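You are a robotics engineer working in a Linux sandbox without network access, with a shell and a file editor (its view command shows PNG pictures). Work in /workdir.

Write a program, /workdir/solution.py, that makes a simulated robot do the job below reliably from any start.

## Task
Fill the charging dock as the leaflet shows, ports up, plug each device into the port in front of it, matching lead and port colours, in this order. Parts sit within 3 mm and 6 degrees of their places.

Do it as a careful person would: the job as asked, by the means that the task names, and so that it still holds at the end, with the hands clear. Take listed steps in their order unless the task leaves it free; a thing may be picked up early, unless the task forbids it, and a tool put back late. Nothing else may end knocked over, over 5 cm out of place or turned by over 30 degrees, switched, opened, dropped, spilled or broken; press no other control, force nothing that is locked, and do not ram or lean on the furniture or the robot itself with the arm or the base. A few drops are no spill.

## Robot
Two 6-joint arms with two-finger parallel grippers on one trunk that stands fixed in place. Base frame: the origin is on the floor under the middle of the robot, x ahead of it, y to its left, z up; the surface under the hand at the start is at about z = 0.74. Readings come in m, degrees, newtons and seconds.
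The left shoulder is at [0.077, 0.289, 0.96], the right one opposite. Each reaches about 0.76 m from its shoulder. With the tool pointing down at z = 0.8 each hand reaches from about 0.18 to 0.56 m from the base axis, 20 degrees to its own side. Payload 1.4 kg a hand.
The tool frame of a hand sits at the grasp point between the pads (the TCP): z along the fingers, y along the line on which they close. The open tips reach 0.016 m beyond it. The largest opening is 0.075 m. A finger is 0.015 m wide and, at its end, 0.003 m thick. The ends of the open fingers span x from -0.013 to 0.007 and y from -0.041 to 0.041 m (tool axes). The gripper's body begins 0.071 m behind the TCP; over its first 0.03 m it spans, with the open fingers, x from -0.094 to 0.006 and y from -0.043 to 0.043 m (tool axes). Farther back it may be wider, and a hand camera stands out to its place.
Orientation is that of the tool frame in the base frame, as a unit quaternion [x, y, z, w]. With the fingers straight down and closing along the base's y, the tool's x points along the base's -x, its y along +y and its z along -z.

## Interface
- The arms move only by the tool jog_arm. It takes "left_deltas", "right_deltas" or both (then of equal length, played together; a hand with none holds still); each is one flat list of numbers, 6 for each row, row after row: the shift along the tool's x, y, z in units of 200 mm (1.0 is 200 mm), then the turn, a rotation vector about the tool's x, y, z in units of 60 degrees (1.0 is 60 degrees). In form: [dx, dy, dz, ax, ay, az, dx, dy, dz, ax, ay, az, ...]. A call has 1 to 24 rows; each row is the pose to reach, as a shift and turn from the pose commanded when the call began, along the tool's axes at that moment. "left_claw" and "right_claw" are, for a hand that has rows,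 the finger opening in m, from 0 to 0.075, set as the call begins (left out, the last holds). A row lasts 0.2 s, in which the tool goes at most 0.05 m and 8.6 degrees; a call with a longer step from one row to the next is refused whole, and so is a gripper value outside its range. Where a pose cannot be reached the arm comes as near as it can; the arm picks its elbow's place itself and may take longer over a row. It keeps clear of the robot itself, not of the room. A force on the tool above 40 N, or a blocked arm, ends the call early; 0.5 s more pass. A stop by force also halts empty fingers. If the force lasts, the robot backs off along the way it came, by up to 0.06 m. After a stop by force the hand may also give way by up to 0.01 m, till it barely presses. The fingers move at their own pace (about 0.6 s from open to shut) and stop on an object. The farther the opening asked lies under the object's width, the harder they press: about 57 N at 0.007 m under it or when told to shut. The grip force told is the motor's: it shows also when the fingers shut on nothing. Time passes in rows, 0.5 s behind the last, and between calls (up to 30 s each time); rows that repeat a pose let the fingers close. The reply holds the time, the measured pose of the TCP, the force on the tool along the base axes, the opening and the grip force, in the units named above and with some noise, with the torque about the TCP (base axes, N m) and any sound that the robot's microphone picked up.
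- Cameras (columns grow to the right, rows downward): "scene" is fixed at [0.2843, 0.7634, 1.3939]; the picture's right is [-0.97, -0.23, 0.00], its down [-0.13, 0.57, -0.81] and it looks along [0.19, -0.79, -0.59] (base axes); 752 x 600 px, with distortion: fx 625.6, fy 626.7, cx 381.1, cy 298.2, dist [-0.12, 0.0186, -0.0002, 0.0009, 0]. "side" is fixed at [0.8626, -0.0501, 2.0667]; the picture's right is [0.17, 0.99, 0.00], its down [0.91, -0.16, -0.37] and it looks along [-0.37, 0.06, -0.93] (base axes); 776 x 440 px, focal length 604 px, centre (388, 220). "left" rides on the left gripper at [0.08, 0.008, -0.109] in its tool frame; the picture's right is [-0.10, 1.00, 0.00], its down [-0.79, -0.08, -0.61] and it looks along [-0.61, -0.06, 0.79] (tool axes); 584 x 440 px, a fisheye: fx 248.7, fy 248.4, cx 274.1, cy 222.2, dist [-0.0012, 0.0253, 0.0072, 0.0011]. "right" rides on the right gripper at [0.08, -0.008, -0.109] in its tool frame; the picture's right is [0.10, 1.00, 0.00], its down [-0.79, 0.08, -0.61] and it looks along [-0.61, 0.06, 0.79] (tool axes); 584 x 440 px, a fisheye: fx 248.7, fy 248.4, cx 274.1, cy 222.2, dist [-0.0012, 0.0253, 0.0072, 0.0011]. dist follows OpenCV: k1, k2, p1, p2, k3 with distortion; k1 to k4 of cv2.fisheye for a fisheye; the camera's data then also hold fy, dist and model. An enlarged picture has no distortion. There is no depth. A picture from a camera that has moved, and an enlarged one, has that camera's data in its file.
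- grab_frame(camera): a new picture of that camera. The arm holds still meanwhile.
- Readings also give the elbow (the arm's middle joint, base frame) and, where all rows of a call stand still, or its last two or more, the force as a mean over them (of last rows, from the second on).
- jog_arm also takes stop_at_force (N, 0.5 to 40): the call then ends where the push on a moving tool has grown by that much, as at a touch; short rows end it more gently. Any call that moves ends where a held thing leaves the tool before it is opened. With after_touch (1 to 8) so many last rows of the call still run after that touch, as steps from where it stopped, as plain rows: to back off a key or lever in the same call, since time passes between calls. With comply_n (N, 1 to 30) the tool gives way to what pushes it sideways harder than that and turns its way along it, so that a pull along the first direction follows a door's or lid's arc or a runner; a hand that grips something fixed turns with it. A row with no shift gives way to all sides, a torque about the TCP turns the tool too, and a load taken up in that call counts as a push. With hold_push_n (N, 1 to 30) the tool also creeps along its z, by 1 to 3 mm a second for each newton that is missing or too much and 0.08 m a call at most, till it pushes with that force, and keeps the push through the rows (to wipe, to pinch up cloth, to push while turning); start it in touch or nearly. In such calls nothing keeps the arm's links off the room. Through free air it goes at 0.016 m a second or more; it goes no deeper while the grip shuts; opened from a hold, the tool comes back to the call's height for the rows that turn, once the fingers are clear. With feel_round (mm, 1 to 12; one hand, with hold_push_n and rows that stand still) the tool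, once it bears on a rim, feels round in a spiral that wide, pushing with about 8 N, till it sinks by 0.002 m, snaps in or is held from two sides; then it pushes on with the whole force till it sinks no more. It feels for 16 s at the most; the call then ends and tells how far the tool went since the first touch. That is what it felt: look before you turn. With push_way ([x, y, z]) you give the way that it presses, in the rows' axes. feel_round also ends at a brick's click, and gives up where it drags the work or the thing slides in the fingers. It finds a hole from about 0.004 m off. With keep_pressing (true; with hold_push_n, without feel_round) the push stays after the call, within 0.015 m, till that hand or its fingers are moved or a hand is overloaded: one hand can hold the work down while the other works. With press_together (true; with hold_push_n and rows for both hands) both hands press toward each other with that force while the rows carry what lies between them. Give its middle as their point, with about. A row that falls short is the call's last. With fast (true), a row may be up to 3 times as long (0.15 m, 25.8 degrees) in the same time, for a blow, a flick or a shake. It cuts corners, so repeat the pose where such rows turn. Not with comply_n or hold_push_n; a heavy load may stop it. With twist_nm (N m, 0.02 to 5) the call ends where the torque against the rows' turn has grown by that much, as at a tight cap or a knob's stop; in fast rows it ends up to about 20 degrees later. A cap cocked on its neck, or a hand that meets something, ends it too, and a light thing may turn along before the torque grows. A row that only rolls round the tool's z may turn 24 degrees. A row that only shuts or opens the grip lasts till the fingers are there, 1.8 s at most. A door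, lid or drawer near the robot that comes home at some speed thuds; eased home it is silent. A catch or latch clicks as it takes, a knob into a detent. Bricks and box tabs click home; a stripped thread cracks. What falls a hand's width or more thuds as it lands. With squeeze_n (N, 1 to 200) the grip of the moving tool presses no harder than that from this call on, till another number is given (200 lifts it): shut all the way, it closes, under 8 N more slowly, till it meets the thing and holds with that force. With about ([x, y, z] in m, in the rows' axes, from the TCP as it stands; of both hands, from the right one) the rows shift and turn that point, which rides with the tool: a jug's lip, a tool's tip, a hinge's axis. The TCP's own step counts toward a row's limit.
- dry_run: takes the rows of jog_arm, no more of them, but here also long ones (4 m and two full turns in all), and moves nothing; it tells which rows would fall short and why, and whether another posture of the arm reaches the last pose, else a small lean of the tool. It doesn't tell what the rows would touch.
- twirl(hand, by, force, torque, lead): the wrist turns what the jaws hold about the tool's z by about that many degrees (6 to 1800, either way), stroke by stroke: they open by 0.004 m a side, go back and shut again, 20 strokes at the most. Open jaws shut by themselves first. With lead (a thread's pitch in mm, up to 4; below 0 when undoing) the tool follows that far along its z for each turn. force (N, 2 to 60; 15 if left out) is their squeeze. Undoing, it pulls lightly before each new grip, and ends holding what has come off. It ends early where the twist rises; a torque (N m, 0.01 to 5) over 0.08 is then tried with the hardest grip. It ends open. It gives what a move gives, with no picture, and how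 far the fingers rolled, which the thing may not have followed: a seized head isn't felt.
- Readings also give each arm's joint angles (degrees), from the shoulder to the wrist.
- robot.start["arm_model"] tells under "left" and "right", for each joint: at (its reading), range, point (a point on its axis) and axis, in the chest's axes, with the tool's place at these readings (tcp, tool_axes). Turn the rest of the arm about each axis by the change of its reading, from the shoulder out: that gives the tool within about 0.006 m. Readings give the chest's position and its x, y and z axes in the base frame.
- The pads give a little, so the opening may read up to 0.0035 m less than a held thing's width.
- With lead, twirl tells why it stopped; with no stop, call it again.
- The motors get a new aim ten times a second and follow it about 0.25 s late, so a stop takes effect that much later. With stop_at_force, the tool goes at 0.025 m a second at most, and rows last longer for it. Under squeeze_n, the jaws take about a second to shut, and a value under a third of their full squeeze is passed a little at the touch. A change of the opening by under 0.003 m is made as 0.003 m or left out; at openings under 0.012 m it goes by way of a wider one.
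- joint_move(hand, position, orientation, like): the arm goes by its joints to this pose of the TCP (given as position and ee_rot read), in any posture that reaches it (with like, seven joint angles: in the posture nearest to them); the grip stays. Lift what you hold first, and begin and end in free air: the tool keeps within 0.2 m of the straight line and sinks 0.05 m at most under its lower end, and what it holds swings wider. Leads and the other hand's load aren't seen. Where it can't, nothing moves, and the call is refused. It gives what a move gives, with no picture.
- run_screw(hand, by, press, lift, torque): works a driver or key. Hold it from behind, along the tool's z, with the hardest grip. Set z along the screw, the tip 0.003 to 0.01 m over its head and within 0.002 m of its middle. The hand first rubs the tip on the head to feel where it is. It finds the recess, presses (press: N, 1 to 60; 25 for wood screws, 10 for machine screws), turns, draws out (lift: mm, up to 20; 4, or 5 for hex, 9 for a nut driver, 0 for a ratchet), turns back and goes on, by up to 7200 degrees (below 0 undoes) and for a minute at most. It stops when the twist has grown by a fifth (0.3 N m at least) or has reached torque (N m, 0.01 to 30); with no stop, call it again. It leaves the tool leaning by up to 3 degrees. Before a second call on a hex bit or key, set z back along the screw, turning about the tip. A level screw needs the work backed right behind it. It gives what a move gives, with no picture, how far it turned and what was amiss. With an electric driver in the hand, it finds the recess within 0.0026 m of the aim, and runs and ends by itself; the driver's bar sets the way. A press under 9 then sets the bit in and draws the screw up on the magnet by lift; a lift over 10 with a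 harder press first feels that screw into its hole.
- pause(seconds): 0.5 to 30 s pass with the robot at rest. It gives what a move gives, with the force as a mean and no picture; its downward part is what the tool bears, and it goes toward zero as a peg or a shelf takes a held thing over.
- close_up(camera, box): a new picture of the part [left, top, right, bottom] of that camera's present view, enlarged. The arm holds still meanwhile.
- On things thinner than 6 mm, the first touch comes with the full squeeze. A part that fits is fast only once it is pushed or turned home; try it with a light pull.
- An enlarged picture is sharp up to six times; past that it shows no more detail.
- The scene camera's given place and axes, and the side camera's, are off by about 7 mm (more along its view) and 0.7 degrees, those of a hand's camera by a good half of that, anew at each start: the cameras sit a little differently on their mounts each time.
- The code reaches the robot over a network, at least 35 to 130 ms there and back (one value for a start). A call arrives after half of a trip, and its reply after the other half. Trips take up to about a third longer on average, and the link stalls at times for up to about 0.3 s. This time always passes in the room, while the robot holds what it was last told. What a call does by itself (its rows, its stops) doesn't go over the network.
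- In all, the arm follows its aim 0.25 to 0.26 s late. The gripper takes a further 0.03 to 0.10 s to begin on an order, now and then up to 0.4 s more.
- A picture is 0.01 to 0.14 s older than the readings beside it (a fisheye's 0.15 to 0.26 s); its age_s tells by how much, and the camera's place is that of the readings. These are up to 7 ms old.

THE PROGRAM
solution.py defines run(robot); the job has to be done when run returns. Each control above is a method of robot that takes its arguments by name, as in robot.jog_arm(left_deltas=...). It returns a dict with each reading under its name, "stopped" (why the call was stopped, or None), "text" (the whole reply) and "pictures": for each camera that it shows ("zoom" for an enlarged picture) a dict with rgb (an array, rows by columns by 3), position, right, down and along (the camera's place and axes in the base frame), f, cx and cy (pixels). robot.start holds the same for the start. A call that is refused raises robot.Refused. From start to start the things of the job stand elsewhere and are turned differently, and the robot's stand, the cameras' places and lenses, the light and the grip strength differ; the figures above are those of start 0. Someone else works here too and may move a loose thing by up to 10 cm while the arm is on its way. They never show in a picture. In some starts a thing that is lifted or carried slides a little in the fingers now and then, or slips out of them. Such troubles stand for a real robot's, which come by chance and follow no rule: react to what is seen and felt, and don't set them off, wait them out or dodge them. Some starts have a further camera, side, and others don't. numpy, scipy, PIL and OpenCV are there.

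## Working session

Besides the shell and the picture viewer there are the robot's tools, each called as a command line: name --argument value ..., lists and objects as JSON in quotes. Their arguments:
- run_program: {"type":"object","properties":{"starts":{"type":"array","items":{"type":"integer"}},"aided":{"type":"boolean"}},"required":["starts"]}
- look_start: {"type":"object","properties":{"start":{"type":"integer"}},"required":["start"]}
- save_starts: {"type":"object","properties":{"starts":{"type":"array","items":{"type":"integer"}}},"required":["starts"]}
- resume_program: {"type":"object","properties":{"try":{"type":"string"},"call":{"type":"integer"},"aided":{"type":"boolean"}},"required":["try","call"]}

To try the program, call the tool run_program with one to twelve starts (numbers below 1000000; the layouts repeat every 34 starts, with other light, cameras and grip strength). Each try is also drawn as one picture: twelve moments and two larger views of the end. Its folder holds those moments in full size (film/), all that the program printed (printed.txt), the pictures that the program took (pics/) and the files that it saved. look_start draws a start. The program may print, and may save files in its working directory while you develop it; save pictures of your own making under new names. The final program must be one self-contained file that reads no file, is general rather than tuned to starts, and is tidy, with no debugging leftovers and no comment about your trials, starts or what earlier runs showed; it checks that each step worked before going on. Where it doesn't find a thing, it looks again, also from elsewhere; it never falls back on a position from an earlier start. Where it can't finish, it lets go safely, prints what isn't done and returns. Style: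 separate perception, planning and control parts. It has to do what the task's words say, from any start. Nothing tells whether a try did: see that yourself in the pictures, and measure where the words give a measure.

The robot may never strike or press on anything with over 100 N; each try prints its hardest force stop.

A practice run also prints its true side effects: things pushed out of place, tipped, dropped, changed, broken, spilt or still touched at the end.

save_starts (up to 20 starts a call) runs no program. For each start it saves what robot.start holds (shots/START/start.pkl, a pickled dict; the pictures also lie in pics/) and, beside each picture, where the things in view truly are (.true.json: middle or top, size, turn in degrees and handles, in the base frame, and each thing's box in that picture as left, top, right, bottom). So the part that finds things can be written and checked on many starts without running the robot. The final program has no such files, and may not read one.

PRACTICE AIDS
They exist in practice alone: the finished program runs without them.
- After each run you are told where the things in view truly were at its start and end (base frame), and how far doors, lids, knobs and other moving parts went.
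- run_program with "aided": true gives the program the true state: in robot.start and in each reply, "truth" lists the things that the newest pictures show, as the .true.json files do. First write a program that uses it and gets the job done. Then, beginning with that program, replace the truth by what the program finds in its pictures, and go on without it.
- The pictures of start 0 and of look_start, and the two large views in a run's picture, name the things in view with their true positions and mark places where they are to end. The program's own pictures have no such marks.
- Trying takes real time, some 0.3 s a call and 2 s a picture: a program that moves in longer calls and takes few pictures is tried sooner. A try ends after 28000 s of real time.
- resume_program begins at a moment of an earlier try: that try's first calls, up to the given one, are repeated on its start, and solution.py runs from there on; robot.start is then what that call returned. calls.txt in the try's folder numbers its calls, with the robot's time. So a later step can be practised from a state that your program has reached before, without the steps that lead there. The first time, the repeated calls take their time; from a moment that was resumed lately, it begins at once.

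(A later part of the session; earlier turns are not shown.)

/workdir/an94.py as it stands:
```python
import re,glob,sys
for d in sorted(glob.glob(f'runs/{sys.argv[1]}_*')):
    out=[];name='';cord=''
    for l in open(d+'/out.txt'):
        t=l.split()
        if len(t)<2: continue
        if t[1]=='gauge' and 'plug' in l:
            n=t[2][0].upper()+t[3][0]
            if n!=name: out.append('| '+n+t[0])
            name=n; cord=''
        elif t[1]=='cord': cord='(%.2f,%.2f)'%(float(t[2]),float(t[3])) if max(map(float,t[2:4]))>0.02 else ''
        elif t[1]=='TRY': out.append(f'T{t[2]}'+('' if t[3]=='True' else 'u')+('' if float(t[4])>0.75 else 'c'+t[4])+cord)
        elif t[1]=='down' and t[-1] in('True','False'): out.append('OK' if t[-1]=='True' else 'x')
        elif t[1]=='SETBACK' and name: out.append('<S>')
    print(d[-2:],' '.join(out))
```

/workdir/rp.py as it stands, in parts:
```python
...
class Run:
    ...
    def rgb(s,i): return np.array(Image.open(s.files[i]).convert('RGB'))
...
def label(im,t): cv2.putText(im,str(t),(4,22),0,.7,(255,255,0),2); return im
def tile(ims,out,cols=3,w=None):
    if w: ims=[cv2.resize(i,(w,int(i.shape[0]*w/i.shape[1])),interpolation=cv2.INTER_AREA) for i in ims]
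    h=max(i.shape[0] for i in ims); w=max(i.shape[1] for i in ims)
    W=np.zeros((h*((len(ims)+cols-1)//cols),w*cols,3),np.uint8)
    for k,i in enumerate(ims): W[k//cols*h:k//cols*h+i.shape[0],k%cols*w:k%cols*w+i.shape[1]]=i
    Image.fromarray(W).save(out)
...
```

```bash
cd /workdir; python3 an94.py 048 | head -150; cat fits.py; cat ed.py; grep -n "def likeness" -A16 src/20_view.py
```

```text
82 | Wr[570] T0 OK | Nr[624] T0 OK | Ww[708] T0 OK | Nw[775] T0 OK | Wb[858] T0 OK | Nb[927] T0 <S> T0 OK | Wy[1073] T0(0.05,0.00) x T1c0.0(0.35,0.00) T2c0.0(0.39,0.00) T3c0.0(0.49,0.00) x T4c0.0(0.20,0.00) OK <S> <S> T0c0.0(0.10,0.01) <S> T0 x T1c0.0(0.08,0.00) T2 OK | Ny[1557] T0 OK
83 
84 | Ww[1036] T0 OK | Nw[1094] <S> T0 OK | Wb[1236] T0 OK | Nb[1283] T0 OK | Wy[1405] T0 OK | Ny[1474] T0 OK | Wr[1583] T0 OK | Nr[1642] T0 OK
85 | Ww[1059] T0 OK | Nw[1123] T0 OK | Wb[1216] T0 x <S> T0c0.0(0.24,0.00) T1 OK | Nb[1364] T0 OK | Wy[1448] T0c0.0(0.34,0.00) T1c0.0(0.50,0.00) <S> T0c0.0(0.19,0.03) T1c0.0(0.21,0.00) <S> <S> T0c0.0(0.33,0.00) T1c0.0 T2c0.0(0.26,0.15) T3c0.0(0.30,0.00) x T4c0.0(0.34,0.00) OK | Ny[2019] T0 OK
86 | Ww[808] T0 OK | Nw[870] T0 OK | Wb[967] T0 OK | Nb[1022] T0 OK | Wy[1142] T0c0.0(0.28,0.34) T1c0.0(0.02,0.13) T2c0.0(0.18,0.17) T3c0.0(0.38,0.10) OK <S> | Ny[1276] T0 OK <S> | Wr[1476] T0c0.0(0.28,0.27) T1(0.00,0.02) OK | Nr[1552] T0 OK
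87 
88 | Wr[466] T0 OK | Nr[520] T0c0.5 T1 OK | Ww[625] T0 OK | Nw[683] T0 OK | Wb[768] T0 OK | Nb[826] T0 OK | Wy[913] T0 OK | Ny[969] T0c0.5 T1 OK
89 | Wr[479] T0 OK | Nr[534] T0 OK | Ww[617] T0 OK | Nw[690] T0c0.65 T1 OK | Wb[795] T0(0.05,0.00) OK | Nb[855] T0 OK | Wy[943] T0 OK | Ny[1002] T0 OK
90 | Wr[453] T0 OK | Nr[508] T0 OK <S> <S> <S> <S> <S> <S> | Wb[983] T0 OK | Nb[1039] T0 OK <S> <S> <S> <S> <S> <S> <S> <S>
91 | Wr[660] T0 OK | Nr[732] T0c0.5 T1 x T2 OK | Ww[908] T0 OK | Nw[964] T0 OK | Wb[1044] T0 OK | Nb[1107] T0 x T1u T2 OK | Wy[1268] T0c0.0(0.29,0.17) T1c0.0(0.24,0.03) T2c0.0(0.22,0.02) T3c0.0(0.33,0.06) OK | Ny[1404] T0u T1 OK
92 | Wr[439] T0 OK | Nr[496] T0 x T1c0.5 OK | Ww[605] T0 OK | Nw[668] T0 OK | Wb[750] T0 OK | Nb[806] T0 OK | Wy[889] T0 OK | Ny[944] T0 OK
93 | Wr[442] T0 OK | Nr[501] T0 OK | Ww[588] T0 OK | Nw[652] T0 OK <S> <S> <S> <S> <S> <S> | Wy[1204] T0 OK <S> | Ny[1302] T0 OK <S> <S> <S> <S> <S> <S>
import sys
from rp import *
from lib import *
SH={s.name:s for s in (DIVIDER,RACK,*DEVICES,*WIDE_PLUGS,*NARROW_PLUGS)}
def show(r,calls,cols=3,w=520,out='pics/a.png',crop=False):
    ims=[]
    for c in calls:
        v=r.view(c); im=v.rgb.copy(); P=None
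        for n in r.notes:
            if n[0]=='fit' and n[1]==c:
                P=apply(n[3],shape_edges(SH[n[2]],v,n[3]).points); draw(v,P,im=im)
        for n in r.tagged('dock'): draw(v,apply(n[1],DOCK_EDGES.points),(255,0,255),im=im)
        ims.append(label(im,c))
    tile(ims,out,cols,w)
if __name__=='__main__':
    r=Run(sys.argv[1]); show(r,[int(x) for x in sys.argv[4:]],int(sys.argv[2]),int(sys.argv[3]))
def sub(f,a,b,n=1):
    f='/workdir/src/'+f+'.py'; s=open(f).read(); assert s.count(a)>=1,(f,a); assert n!=1 or s.count(a)==1,('many',f,a); open(f,'w').write(s.replace(a,b))
def cut(f,a,b,new):
    """replace from the start of a up to (not including) b; b=None means to the end"""
    f='/workdir/src/'+f+'.py'; s=open(f).read(); assert s.count(a)==1,(f,a,s.count(a)); i=s.index(a); j=len(s) if b is None else s.index(b,i+1); open(f,'w').write(s[:i]+new+s[j:])
def add(f,new): open('/workdir/src/'+f+'.py','a').write(new)
114:def likeness(ratios, name):
115-    """How much colours, as multiples of the table's, resemble a tint under some shading."""
116-    tint = TINTS[name]
117-    logs = np.log(np.maximum(ratios, 0.02) / tint.ratios)
118-    shade = logs.mean(-1)
119-    hue = np.sum((logs - shade[..., None]) ** 2, -1)
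120-    return np.exp(-0.5 * (hue / tint.hue_spread ** 2 + (shade / tint.shade_spread) ** 2))
121-
122-
123-@dataclass
124-class Edges:
125-    """Points on edges, each with the edge's direction and a direction across it.
126-
127-    `contrast` is the change of colour to expect when crossing that way, zero if unknown.
128-    `inside` then names the tint that is left behind, if that is known. `inward` limits the
129-    search on that side, where another edge runs close by.
130-    """
```

```bash
cd /workdir; cat an81.py | head -40; for s in 82:1073:1140 85:1448:1500 86:1142:1200 91:1268:1330; do IFS=: read a b c <<< "$s"; echo == $a; awk -v b=$b -v c=$c '{ if (match($0,/^\[?[0-9]+/)) {n=substr($0,RSTART,RLENGTH); gsub(/\[/,"",n); if (n+0>=b && n+0<=c) print}}' runs/048_start$a/out.txt | grep -E "cord|TRY" | head -24; done
```

```text
"""an81.py BATCH W|N first count: the last own look before each first press"""
import sys,re,glob
from fits import *
ims=[]
for d in sorted(glob.glob(f'runs/{sys.argv[1]}_*')):
    r=Run(d); lines=open(d+'/out.txt').read().split('\n'); last=None
    for i,l in enumerate(lines):
        m=re.match(r'\[(\d+)\] +gauge (wide|narrow) (\w+) plug',l)
        if m: last=(int(m[1]),m[2],m[3])
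        m=re.match(r'\[(\d+)\] +TRY (\d)',l)
        if m and last[1][0].upper()==sys.argv[2] and m[2]=='0':
            pr=[]
            for k in lines[i+1:i+30]:
                if ' press ' in k: pr.append(k.split()[2])
                if ' down ' in k or 'TRY' in k: ok=k.endswith('True') and 'down' in k; break
            ims.append((r,last[0],f'{r.seed}:{last[0]} {last[2][0]} {pr[-1] if pr else ""} {"" if ok else "X"}'))
out=[]
print(len(ims))
for r,c,t in ims[int(sys.argv[3]):][:int(sys.argv[4])]:
    im=r.rgb(c); h,w=im.shape[:2]; im=im[:int(h*.6)]
    out.append(label(cv2.resize(im,(266,160),interpolation=cv2.INTER_AREA),t))
tile(out,'pics/a.png',6)
== 82
[1074]   cord 0.09210526315789473 0.0
[1080]   cord 0.05172413793103448 0.0
[1082]   TRY 0 True 1.0 False
[1096]   cord 0.16 0.0
[1099]   cord 0.13157894736842105 0.0
[1108]   cord 0.3492063492063492 0.0
[1112]   TRY 1 True 0.0 False
[1118]   cord 0.32894736842105265 0.0
[1127]   cord 0.39473684210526316 0.0
[1129]   TRY 2 True 0.0 False
[1134]   cord 0.3157894736842105 0.0
== 85
[1449]   cord 0.32894736842105265 0.0
[1455]   cord 0.34210526315789475 0.0
[1458]   TRY 0 True 0.0 False
[1463]   cord 0.3026315789473684 0.0
[1472]   cord 0.5 0.0
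[1474]   TRY 1 True 0.0 False
== 86
[1143]   cord 0.27631578947368424 0.22064777327935223
[1149]   cord 0.27631578947368424 0.3377049180327869
[1153]   TRY 0 True 0.0 False
[1159]   cord 0.27631578947368424 0.23963133640552994
[1168]   cord 0.017241379310344827 0.1308411214953271
[1170]   TRY 1 True 0.0 False
[1175]   cord 0.0 0.1346153846153846
[1184]   cord 0.18461538461538463 0.1694915254237288
[1186]   TRY 2 True 0.0 False
[1191]   cord 0.19736842105263158 0.12274368231046931
[1200]   cord 0.3793103448275862 0.09523809523809523
== 91
[1269]   cord 0.3026315789473684 0.23376623376623376
[1275]   cord 0.2894736842105263 0.17252396166134185
[1277]   TRY 0 True 0.0 False
[1282]   cord 0.34210526315789475 0.2551867219917012
[1291]   cord 0.23809523809523808 0.029801324503311258
[1293]   TRY 1 True 0.0 False
[1298]   cord 0.19736842105263158 0.024498886414253896
[1307]   cord 0.2222222222222222 0.023728813559322035
[1309]   TRY 2 True 0.0 False
[1314]   cord 0.11842105263157894 0.007797270955165692
[1323]   cord 0.3333333333333333 0.06020066889632107
[1325]   TRY 3 True 0.0 False
```

```bash
cd /workdir; cat > an95.py <<'E'
import sys,re
from fits import *
out=[]
for s,lo,hi in ((82,1073,1175),(85,1448,1480),(86,1142,1205),(91,1268,1330)):
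    d=f'runs/048_start{s}'; r=Run(d); calls=[]
    for l in open(d+'/out.txt'):
        m=re.match(r'\[(\d+)\] +gauge wide',l)
        if m and lo<=int(m[1])<=hi: calls.append(int(m[1]))
    calls=calls[:1]+calls[1::2]
    for c in (calls+calls[-1:]*5)[:5]:
        im=r.rgb(c)
        out.append(label(cv2.resize(im,(380,286),interpolation=cv2.INTER_AREA),f'{s}:{c}'))
tile(out,'pics/a.png',5)
E
python3 an95.py
```

```text
(no output)
```

View /workdir/pics/a.png

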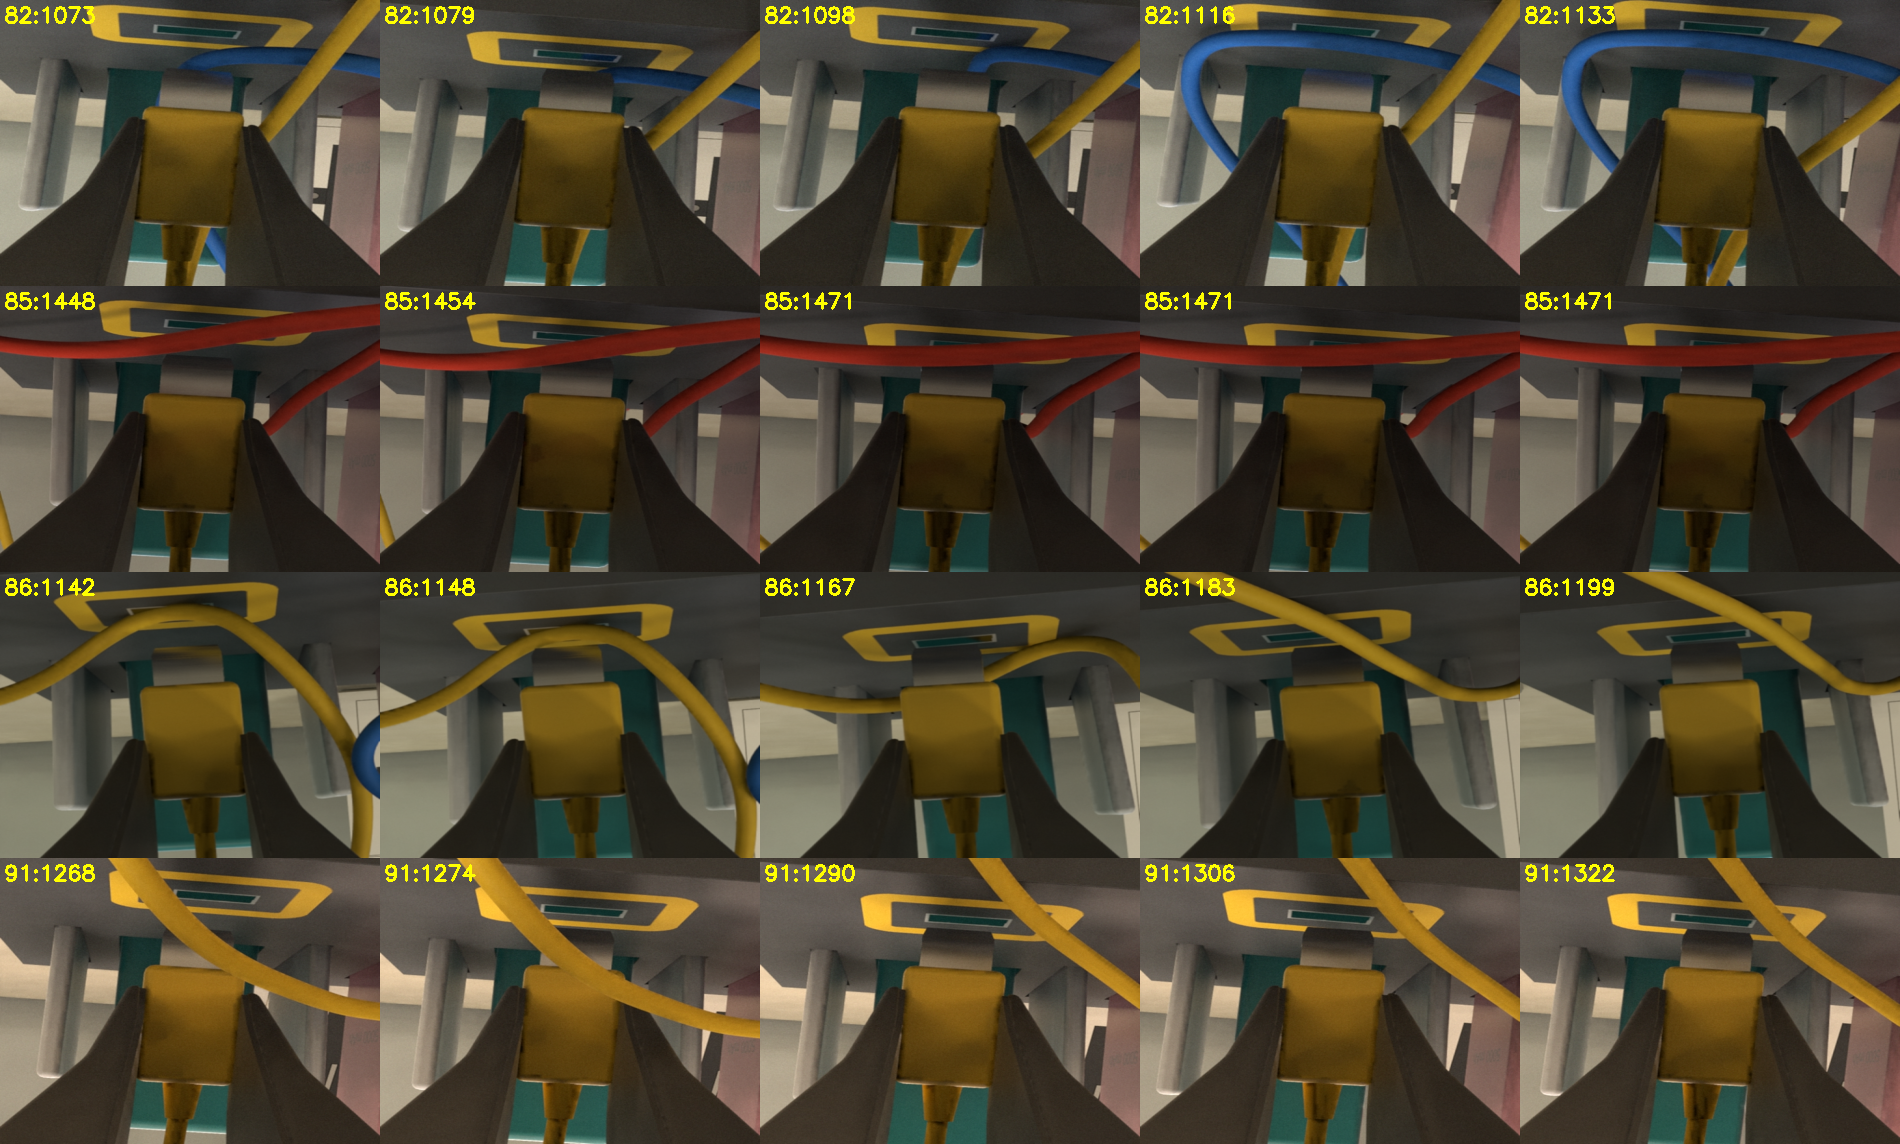

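```bash
cd /workdir; grep -n "def tug(" -A26 src_ctx14/80_hands.py; grep -n "PINCH" src_ctx14/*.py | head; for b in 036 048; do echo == $b; for d in runs/${b}_*; do echo -n "${d##*start}: "; grep -E "TUG |pinched|lifted|laid|SETBACK" $d/out.txt | sed -E 's/^\[([0-9]+)\] +//; s/TUG.*/ |/; s/SETBACK the (right|left) arm was stopped:/S:/; s/([0-9]\.[0-9])[0-9]+/\1/g; s/pinched/p/; s/lifted/l/; s/laid/d/' | cut -c1-28 | tr '\n' ' ' | cut -c1-700; echo; done; done
```

```text
392:    def tug(self, arm, lead, pinch, lifted, load, laying):
393-        """Lifts a lead by its cord and lays it down elsewhere."""
394-        self.touch_down(arm, pinch, PINCH_OPENING)
395-        lead.stir()
396-        lead.tugs += 1
397-        arm.set_fingers(PINCH_WIDTH, squeeze_n=20)
398-        print("  pinched", arm.opening * 1000, arm.squeeze)
399-        try:
400-            arm.slide(shifted(pinch, 0.02 * Z), 5 * MM)
401-            print("  lifted", arm.opening * 1000, arm.squeeze)
402-            if arm.squeeze < 3:
403-                raise Setback(f"the fingers missed the {lead.colour} lead")
404-            arm.load, lead.haunt = load, lead.waiting_spot - 0.02 * lead.outward
405-            arm.slide(lifted)
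406-            arm.travel(laying[0], self.scene.obstacles(), pace=0.5)
407-            arm.play(np.concatenate([laying[[0] * 6], laying]))
408-            print("  laid", arm.opening * 1000, arm.squeeze)
409-        finally:
410-            arm.load = NO_LOAD
411-            arm.set_fingers(PINCH_OPENING, squeeze_n=200)
412-            arm.slide(shifted(arm.aim, STAND_OFF * Z))
src_ctx14/56_grip.py:11:PINCH_OPENING, PINCH_WIDTH = 13 * MM, 1.2 * MM
src_ctx14/58_places.py:93:                and planner.clearance(tools[:1], solids, PINCH_OPENING, load)[0] > 5 * MM
src_ctx14/58_places.py:94:                and planner.clearance(tools[::-3], solids, PINCH_OPENING).min() > 8 * MM):
src_ctx14/58_places.py:115:    room = planner.clearance(shifted(tools, 6 * MM * Z), scene.solids(), PINCH_OPENING)
src_ctx14/80_hands.py:106:            arm.set_fingers(PINCH_OPENING)
src_ctx14/80_hands.py:394:        self.touch_down(arm, pinch, PINCH_OPENING)
src_ctx14/80_hands.py:397:        arm.set_fingers(PINCH_WIDTH, squeeze_n=20)
src_ctx14/80_hands.py:411:            arm.set_fingers(PINCH_OPENING, squeeze_n=200)
== 036
70: SETBACK no free way for the  SETBACK no free way for the   | p 2.5 24.7 l 2.5 24.7 d 2.5 24.3  | p 0.7 57.5 l 0.5 58.2 d 0.0 45.8 NO | SETBACK the wide white plug  NO | NO | SETBACK no way for the wide  NO | SETBACK the wide white plug  SETBACK the fingers missed t NO | SETBACK the wide white plug   | p 2.3 21.5 l 2.5 22.2 d 2.5 22.2  | p 3.0 21.2 l 3.0 21.6 d 3.0 21.3  | p 2.5 21.1 l 2.5 21.1 d 2.5 20.7  | p 0.9 35.3 l 0.9 35.0 d 0.5 32.6 

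71: S: stopped in row 6 (right h NO |  | p 1.9 23.0 l 2.2 23.4 d 2.2 23.4  | p 2.2 22.7 l 2.4 23.7 d 2.4 23.8  | p 2.2 23.1 l 2.2 23.5 d 2.2 23.7 

72:  | p 2.4 21.4 l 2.4 21.6 d 2.4 21.3  | p 0.0 35.7 l 0.0 36.1 d 0.0 36.2  | p 2.2 24.4 l 2.2 21.6 d 2.2 22.0  | p 1.5 33.3 l 1.5 33.9 d 1.5 33.1  | p 2.6 21.0 l 2.6 21.0 d 2.6 20.4  | p 2.2 23.8 l 2.4 22.1 d 2.4 21.8 

73:  | p 2.1 23.3 l 2.3 22.9 d 2.1 22.8  | p 0.0 38.9 l 0.0 38.5 d 0.0 38.3  | p 1.3 36.2 l 1.3 36.1 d 1.1 35.2  | p 0.0 38.0 l 0.0 37.7 d 0.0 38.3 

74:  | p 2.6 21.1 l 2.6 19.7 d 2.3 20.0  | p 2.0 19.0 l 1.7 17.9 d 1.7 16.9  | p 0.7 52.8 l 0.7 52.3 d 0.0 43.5  | p 2.3 22.8 l 2.3 22.2 d 2.3 22.6 S: stopped in row 3 (right h  | p 2.3 29.8 l 2.0 27.9 d 2.0 28.2 SETBACK no place for the wid 

75:  | p 2.4 21.2 l 2.4 21.5 d 2.4 21.5  | p 2.4 16.0 l 2.4 16.4 d 2.4 16.0  | p 0.7 53.3 l 0.3 52.4 d 0.3 51.3  | p 1.0 50.0 l 1.0 50.3 d 0.7 48.5 

76:  | p 2.4 22.2 l 2.4 22.4 d 2.4 22.4  | p 0.0 36.5 l 0.0 37.2 d 0.0 36.6 S: stopped in row 4 (right h NO | NO | NO | SETBACK the fingers missed t NO | SETBACK the wide white plug  NO |  | p 0.5 53.7 l 0.5 53.5 d 0.0 42.5  | p 0.0 39.4 l 0.0 38.7 d 0.0 39.0 

77: S: stopped in row 4 (left ha  | p 2.6 24.3 l 2.6 23.7 d 2.6 23.7  | p 2.2 27.1 l 1.9 26.3 d 1.9 26.0 S: out of reach  | p 2.6 21.4 l 2.6 21.9 d 2.6 21.8  | p 2.1 22.6 l 2.2 22.6 d 2.2 22.4  | p 2.6 21.4 l 2.7 22.1 d 2.7 22.4 

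78:  | p 2.7 22.4 l 2.7 23.0 d 2.7 22.5  | p 0.4 59.8 l 0.4 59.7 d 0.0 48.1  | p 0.8 53.2 l 0.4 50.1 d 0.0 37.1  | p 0.0 41.9 l 0.0 41.1 d 0.0 41.6 

79:  | p 2.3 22.3 l 2.3 23.1 d 2.3 23.0  | p 0.0 42.0 l 0.0 41.3 d 0.0 42.0  | p 2.1 22.1 l 2.1 21.5 d 2.1 22.1  | p 0.8 46.7 l 0.8 46.6 d 0.8 45.7  | p 2.7 19.3 l 2.7 19.3 d 2.7 19.5 

80:  | p 2.3 25.3 l 2.3 25.2 d 2.3 25.3 S: stopped in row 15 (right  S: stopped in row 3 (right h S: stopped in row 3 (right h S: out of reach S: out of reach S: out of reach S: stopped in row 2 (right h S: out of reach S: stopped in row 2 (right h S: stopped in row 6 (right h S: stopped in row 2 (right h 

81:  | p 2.5 27.7 l 2.2 26.8 d 2.2 27.2  | p 2.5 18.7 l 2.5 19.1 d 2.5 19.2  | p 2.5 22.9 l 2.5 23.0 d 2.5 23.3  | p 2.0 27.3 l 1.7 26.4 d 1.7 26.0 

== 048
82: SETBACK no free way for the  SETBACK no free way for the   | p 3.1 10.3 l 2.8 8.6 d 2.8 8.0  | p 2.8 7.1 l 2.8 7.5 d 2.8 8.0  | p 3.4 8.4 l 3.1 7.5 d 3.1 7.0 S: out of reach  | p 2.8 6.9 l 3.1 7.4 d 3.1 7.9 S: out of reach  | p 3.4 9.0 l 3.1 8.2 d 3.1 7.3 SETBACK the wide yellow plug NO | S: out of reach NO | 

83: SETBACK the divider is not i SETBACK the divider is not i SETBACK no free way for the  SETBACK the divider is nowhe SETBACK the divider is nowhe SETBACK the divider is not w SETBACK no way for the divid SETBACK the divider is nowhe SETBACK the divider is nowhe SETBACK no way for the divid SETBACK the divider is nowhe 

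84:  | S: stopped in row 2 (right h NO | SETBACK the wide red plug is NO | SETBACK the wide red plug is NO | SETBACK the wide red plug is NO | SETBACK the wide red plug is NO | SETBACK the wide red plug is  | p 3.4 7.9 l 3.4 7.3 d 3.1 7.4 SETBACK the narrow white plu  | p 3.6 10.3 l 3.1 7.6 d 3.1 7.8  | p 3.1 5.4 l 3.1 4.7 d 3.1 5.2  | p 3.4 7.6 l 3.1 6.2 d 3.1 6.0  | p 2.9 5.3 l 3.1 5.2 d 2.9 5.3 

85: S: out of reach S: out of reach S: out of reach S: out of reach S: out of reach S: out of reach S: out of reach  | S: stopped in row 2 (right h S: stopped in row 2 (right h  | p 2.0 0.3 l 2.0 0.0 SETBACK the fingers missed t NO | SETBACK the wide red plug is NO | SETBACK the wide red plug is NO | SETBACK the wide red plug is  | p 2.9 4.9 l 2.9 4.8 d 2.9 4.6  | p 3.1 8.7 l 3.1 8.4 d 3.1 8.3 S: out of reach NO |  | p 3.1 10.3 l 3.1 10.3 d 3.1 10.7 S: out of reach  | p 3.2 9.2 l 3.1 7.6 d 3.1 8.3 NO | S: out of reach  | p 3.2 7.5 l 3.2 7.5 d 3.2 7.4 SETBACK the right hand misse NO | 

86:  | S: stopped in row 2 (right h S: stopped in row 2 (right h NO | SETBACK the wide red plug is NO | SETBACK the wide red plug is NO | SETBACK the wide red plug is NO | SETBACK the wide red plug is  | p 3.0 7.5 l 3.0 7.0 d 3.0 7.5  | p 3.5 9.7 l 3.0 7.6 d 3.0 7.9  | p 3.0 6.7 l 3.0 6.5 d 3.0 6.0  | p 3.0 7.1 l 2.8 6.9 d 2.8 6.9 SETBACK no place for the nar NO |  | p 3.2 6.5 l 3.2 5.5 S: stopped in row 5 (right h  | p 3.2 5.4 l 3.2 5.3 d 3.2 5.2 

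87: SETBACK no free way for the  SETBACK no free way for the  SETBACK no free way for the  SETBACK no free way for the  SETBACK no free way for the  SETBACK no free way for the  SETBACK no free way for the  SETBACK no free way for the  SETBACK no free way for the  SETBACK no free way for the  SETBACK no free way for the  

88:  | p 3.2 11.3 l 2.9 10.0 d 2.9 9.4  | p 2.9 5.7 l 2.9 6.1 d 3.0 6.5  | p 3.0 6.0 l 3.1 6.9 d 3.1 7.0  | p 3.3 7.8 l 3.1 6.6 d 3.1 6.6  | p 3.0 5.3 l 3.0 5.9 d 3.0 5.8 

89:  | p 2.9 10.3 l 2.9 10.0 d 2.9 10.2  | p 2.9 5.1 l 2.9 5.1 d 2.9 5.5  | p 3.2 6.2 l 3.2 7.2 d 3.2 7.4 NO |  | p 3.2 6.7 l 3.2 6.7 d 3.2 7.2 

90:  | p 3.2 9.3 l 3.2 8.8 d 3.2 9.0  | p 1.9 0.0 l 1.9 0.1 SETBACK the fingers missed t  | S: stopped in row 2 (right h NO | SETBACK the wide white plug  NO | SETBACK the wide white plug  NO | SETBACK the wide white plug  NO | SETBACK the wide white plug   | p 2.9 9.3 l 3.0 9.5 d 3.0 9.4  | S: stopped in row 2 (right h NO | SETBACK the wide yellow plug NO | NO | SETBACK no way for the wide  NO | SETBACK the wide yellow plug NO | SETBACK the wide yellow plug NO | SETBACK the wide yellow plug  | p 3.0 8.0 l 3.0 7.6 d 3.0 8.2  | S: stopped in row 2 (right h NO | SETBACK the wide white plug  

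91:  | p 3.0 10.1 l 3.0 9.9 d 3.0 9.9  | S: stopped in row 4 (right h NO | NO | SETBACK no way for the wide  NO | SETBACK the wide red plug is  | p 2.5 2.1 l 2.1 0.0 SETBACK the fingers missed t  | p 3.0 6.7 l 3.0 5.8 d 3.0 6.3  | p 3.4 7.9 l 3.2 6.4 d 3.2 6.7  | p 3.0 6.2 l 3.0 6.3 d 3.0 6.5  | p 3.4 8.2 l 3.2 6.9 d 3.2 6.9 

92:  | p 3.3 10.0 l 3.0 9.0 d 3.0 9.2  | p 3.0 7.2 l 3.0 7.1 d 3.0 7.5  | p 3.0 7.6 l 3.0 8.0 d 3.0 7.5  | p 3.0 7.7 l 3.0 8.6 d 3.0 8.7 

93:  | p 2.9 10.3 l 2.9 10.6 d 2.9 10.7  | p 2.8 6.7 l 2.8 7.0 d 2.8 6.2  | S: stopped in row 3 (right h NO | SETBACK the wide blue plug i NO | SETBACK the wide blue plug i NO | SETBACK the wide blue plug i NO | SETBACK the wide blue plug i NO | SETBACK the wide blue plug i  | p 3.2 7.4 l 3.1 6.7 d 3.1 6.2 SETBACK no place for the nar  | S: stopped in row 2 (right h NO | NO | SETBACK no way for the wide  NO | SETBACK the wide blue plug i NO | SETBACK the wide blue plug i NO | SETBACK the wide blue plug i NO | SETBACK the wide blue plug i 
```

```bash
cd /workdir; cat an92.py; python3 an92.py 2>&1 | cut -c1-260 | head -60; cat an91.py; cat jb.py
```

```text
import pickle,glob,numpy as np,sys
from lib import *
np.set_printoptions(suppress=True,precision=0,linewidth=200)
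def seg(a,b,n=12): return a+np.linspace(0,1,n)[:,None]*(b-a)
rows=[];body=[]
for d in sorted(glob.glob('runs/048*')+glob.glob('runs/036*')+glob.glob('runs/029*')):
    log=pickle.load(open(d+'/log.pkl','rb'))[0]; ch=chains_of(log[0][2])
    for k,(n,kw,r) in enumerate(log):
        if n!='jog_arm' or 'refused' in r: continue
        ev='A' if 'the other arm' in r['text'] else 'B' if "robot's body" in r['text'] else ''
        if not ev and (k%3): continue
        P={}
        for h in ch:
            pts,ax,tool=ch[h].links(np.array(r[h+'_joint angles'])[JOINTS]); cr=(tool@ch[h].crossing)[:3]
            P[h]=dict(upper=seg(pts[1],pts[2]),fore=seg(pts[2],pts[3]),drop=seg(pts[3],cr,4),motor=seg(cr,cr+0.06*ch[h].side*ax[4],3),wrist=seg(cr,apply(tool,(-0.044,0,-0.09)),5),cam=apply(tool,[(0.087,0,-0.118)]),tip=apply(tool,[(0,0,0.01)]))
        ds=sorted((np.linalg.norm(a[:,None]-b,axis=-1).min()*1000,i,j) for i,a in P['left'].items() for j,b in P['right'].items() if not(i in('tip','cam','wrist') and j in ('tip','cam','wrist')))
        rows.append((ds[0][0],ev,d[-11:],k,[(int(x),i,j) for x,i,j in ds[:3]]))
        h='left' if 'left_deltas' in kw else 'right'
        bs=sorted((ROBOT_STAND[2].distance(a).min()*1000,i,a[ROBOT_STAND[2].distance(a).argmin()]*1000) for i,a in P[h].items() if i in('tip','cam','wrist'))
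        body.append((bs[0][0],ev,d[-11:],k,[(int(x),i,p) for x,i,p in bs[:2]]))
print('events');last=None
for r in rows:
    if r[1]=='A' and not(last and last[2]==r[2] and r[3]-last[3]<12): print(r[2:])
    if r[1]=='A': last=r
print('closest without')
seen=set()
for r in sorted(rows,key=lambda r:r[0]):
    if r[1]!='A' and (r[2],r[3]//40) not in seen and len(seen)<22: seen.add((r[2],r[3]//40)); print(r[2:])
print('body events')
for r in body:
    if r[1]=='B': print(r[2:])
print('closest without');seen=set()
for r in sorted(body,key=lambda r:r[0]):
    if r[1]!='B' and (r[2],r[3]//20) not in seen and len(seen)<16: seen.add((r[2],r[3]//20)); print(r[2:])
events
('029_start63', 702, [(88, 'motor', 'fore'), (135, 'motor', 'upper'), (140, 'wrist', 'fore')])
('029_start69', 835, [(129, 'motor', 'fore'), (150, 'wrist', 'fore'), (156, 'motor', 'upper')])
('036_start77', 729, [(98, 'motor', 'fore'), (115, 'wrist', 'fore'), (137, 'drop', 'fore')])
('048_start82', 937, [(132, 'motor', 'fore'), (144, 'wrist', 'fore'), (146, 'motor', 'upper')])
('048_start82', 1374, [(102, 'tip', 'drop'), (102, 'tip', 'motor'), (106, 'wrist', 'motor')])
('048_start85', 1247, [(105, 'wrist', 'motor'), (105, 'tip', 'drop'), (105, 'tip', 'motor')])
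('048_start85', 1483, [(92, 'tip', 'drop'), (92, 'tip', 'motor'), (99, 'wrist', 'motor')])
('048_start85', 1629, [(73, 'tip', 'motor'), (99, 'tip', 'drop'), (107, 'wrist', 'motor')])
('048_start91', 1123, [(134, 'motor', 'fore'), (153, 'motor', 'upper'), (160, 'wrist', 'fore')])
closest without
('048_start85', 1929, [(73, 'tip', 'motor'), (75, 'tip', 'drop'), (123, 'tip', 'fore')])
('048_start85', 1917, [(78, 'tip', 'drop'), (78, 'tip', 'motor'), (126, 'wrist', 'motor')])
('036_start77', 765, [(86, 'motor', 'cam'), (117, 'drop', 'cam'), (177, 'fore', 'cam')])
('048_start91', 1302, [(87, 'tip', 'motor'), (91, 'tip', 'drop'), (137, 'wrist', 'motor')])
('048_start93', 1317, [(87, 'tip', 'motor'), (97, 'tip', 'drop'), (129, 'wrist', 'motor')])
('029_start68', 1053, [(87, 'motor', 'cam'), (118, 'drop', 'cam'), (168, 'fore', 'cam')])
('036_start77', 717, [(90, 'motor', 'cam'), (122, 'drop', 'cam'), (180, 'fore', 'cam')])
('029_start68', 765, [(92, 'motor', 'tip'), (126, 'drop', 'tip'), (154, 'motor', 'wrist')])
('048_start93', 513, [(92, 'motor', 'tip'), (106, 'drop', 'tip'), (128, 'motor', 'wrist')])
('048_start89', 846, [(92, 'motor', 'cam'), (122, 'drop', 'cam'), (182, 'fore', 'cam')])
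('036_start76', 762, [(93, 'tip', 'motor'), (127, 'tip', 'drop'), (150, 'wrist', 'motor')])
('036_start70', 1470, [(94, 'motor', 'cam'), (127, 'drop', 'cam'), (183, 'fore', 'cam')])
('036_start76', 759, [(94, 'tip', 'motor'), (125, 'tip', 'drop'), (147, 'wrist', 'motor')])
('048_start84', 1305, [(95, 'tip', 'motor'), (103, 'tip', 'drop'), (117, 'wrist', 'motor')])
('048_start82', 1485, [(95, 'tip', 'motor'), (114, 'tip', 'drop'), (151, 'tip', 'fore')])
('036_start71', 531, [(95, 'motor', 'tip'), (103, 'drop', 'tip'), (145, 'motor', 'wrist')])
('029_start67', 852, [(96, 'cam', 'motor'), (124, 'cam', 'drop'), (186, 'cam', 'fore')])
('048_start85', 1623, [(97, 'tip', 'motor'), (118, 'tip', 'drop'), (128, 'wrist', 'motor')])
('036_start71', 981, [(97, 'motor', 'tip'), (138, 'drop', 'tip'), (149, 'motor', 'wrist')])
('048_start86', 1494, [(98, 'motor', 'tip'), (135, 'drop', 'tip'), (135, 'motor', 'wrist')])
('048_start82', 1155, [(98, 'tip', 'drop'), (98, 'tip', 'motor'), (146, 'wrist', 'motor')])
('036_start76', 1053, [(99, 'tip', 'motor'), (134, 'tip', 'drop'), (167, 'wrist', 'motor')])
body events
('036_start74', 879, [(108, 'cam', array([ 273., -286.,  797.])), (153, 'wrist', array([ 315., -286.,  930.]))])
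('036_start74', 880, [(108, 'cam', array([ 273., -287.,  797.])), (153, 'wrist', array([ 316., -287.,  930.]))])
('036_start74', 881, [(108, 'cam', array([ 273., -288.,  797.])), (154, 'wrist', array([ 316., -288.,  930.]))])
('036_start76', 769, [(116, 'cam', array([ 281., -125.,  796.])), (158, 'wrist', array([ 321., -122.,  930.]))])
('048_start85', 78, [(43, 'tip', array([109.,  86., 944.])), (104, 'cam', array([ -30.,   52., 1004.]))])
('048_start85', 104, [(39, 'tip', array([ 93.,  33., 939.])), (96, 'cam', array([-47.,  67., 997.]))])
('048_start85', 105, [(42, 'tip', array([120.,  17., 942.])), (109, 'cam', array([ -19.,   29., 1009.]))])
('048_start85', 149, [(45, 'tip', array([103., -12., 946.])), (142, 'cam', array([ -16.,  -25., 1043.]))])
('048_start85', 185, [(50, 'tip', array([ 84.,  33., 950.])), (107, 'cam', array([ -42.,  -36., 1007.]))])
('048_start85', 240, [(52, 'tip', array([ 98.,  60., 953.])), (98, 'cam', array([-50.,  66., 999.]))])
('048_start85', 241, [(55, 'tip', array([116.,  44., 955.])), (111, 'cam', array([ -28.,   33., 1011.]))])
closest without
('048_start82', 1416, [(8, 'cam', array([ 172., -363.,  904.])), (84, 'tip', array([ 249., -293.,  790.]))])
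('029_start60', 1014, [(16, 'cam', array([ 182., -132.,  811.])), (79, 'wrist', array([ 233., -128.,  941.]))])
('029_start60', 1020, [(17, 'cam', array([ 183., -132.,  773.])), (68, 'wrist', array([ 233., -129.,  903.]))])
('029_start56', 411, [(21, 'cam', array([ 187., -386.,  876.])), (68, 'tip', array([ 233., -458.,  746.]))])
('036_start70', 1455, [(22, 'cam', array([ 187., -189.,  880.])), (122, 'tip', array([ 288., -116.,  787.]))])
('036_start77', 699, [(22, 'cam', array([ 187., -167.,  878.])), (130, 'tip', array([ 295., -106.,  785.]))])
('036_start70', 1461, [(22, 'cam', array([ 188., -187.,  863.])), (122, 'wrist', array([ 283., -124.,  934.]))])
('036_start77', 708, [(22, 'cam', array([ 188., -171.,  841.])), (120, 'wrist', array([ 282., -115.,  928.]))])
('036_start72', 603, [(23, 'cam', array([ 188., -224.,  900.])), (89, 'tip', array([ 255., -161.,  776.]))])
('029_start57', 861, [(25, 'cam', array([ 190., -145.,  846.])), (135, 'wrist', array([ 294., -146.,  940.]))])
('048_start82', 1527, [(25, 'cam', array([168., -48., 925.])), (94, 'wrist', array([186.,  74., 992.]))])
('029_start57', 858, [(25, 'cam', array([ 191., -136.,  879.])), (146, 'wrist', array([ 301., -144.,  954.]))])
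('048_start91', 945, [(26, 'cam', array([ 191., -200.,  800.])), (91, 'wrist', array([ 255., -158.,  916.]))])
('029_start66', 783, [(26, 'cam', array([ 191., -304.,  882.])), (91, 'tip', array([ 256., -249.,  752.]))])
from jb import *
import sys
np.set_printoptions(suppress=True,precision=1,linewidth=200)
r=Run('048_start87') if 'Run' in globals() else None
job=job_at(r,119); sc=job.scene
goal=sc.slots[3]
parts=[p for p in sc.dividers if p.place not in sc.slots]
cost,hand,grip,play,part=job.cheapest(parts,[goal],lib.Itinerary.best_grip,11)
arm=job.arms[hand]; print(cost,hand,play,part.frame[:3,3]*1000, arm.opening)
tool=part.grip_frame@grip.tool
goalp=lib.shifted(tool,lib.STAND_OFF*lib.way_out(part.frame,tool))
obs=sc.obstacles()+arm.partner.solids()
print('start',arm.aim[:3,3]*1000,arm.chain.solve(arm.aim),arm.planner.slack(arm.aim))
print('goal',goalp[:3,3]*1000,arm.chain.solve(goalp)[0],arm.chain.solve(goalp)[1]*1000,arm.planner.slack(goalp), arm.chain.solve(arm.calibration.reading_for(goalp)))
print(arm.planner.rooms(np.array([arm.aim,goalp]),obs,arm.opening)*1000)
f=arm.chain.forward(arm.chain.solve(goalp)[0]); print(lib.apart(f,goalp), arm.planner.slack(f))
print('partner',arm.partner.tool[:3,3]*1000)
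"""helper: job snapshots"""
import pickle
from fits import *
import lib
lib.NOTES=[]
_src=open('exp/log.py').read().split('import pickle as _pk, builtins')[0]
exec(_src)
def job_at(r,call):
    S=pickle.load(open(r.d+'/snaps.pkl','rb')); k=max(x for x in S if x<=call)
    return load_job(S[k],None,vars(lib))
```

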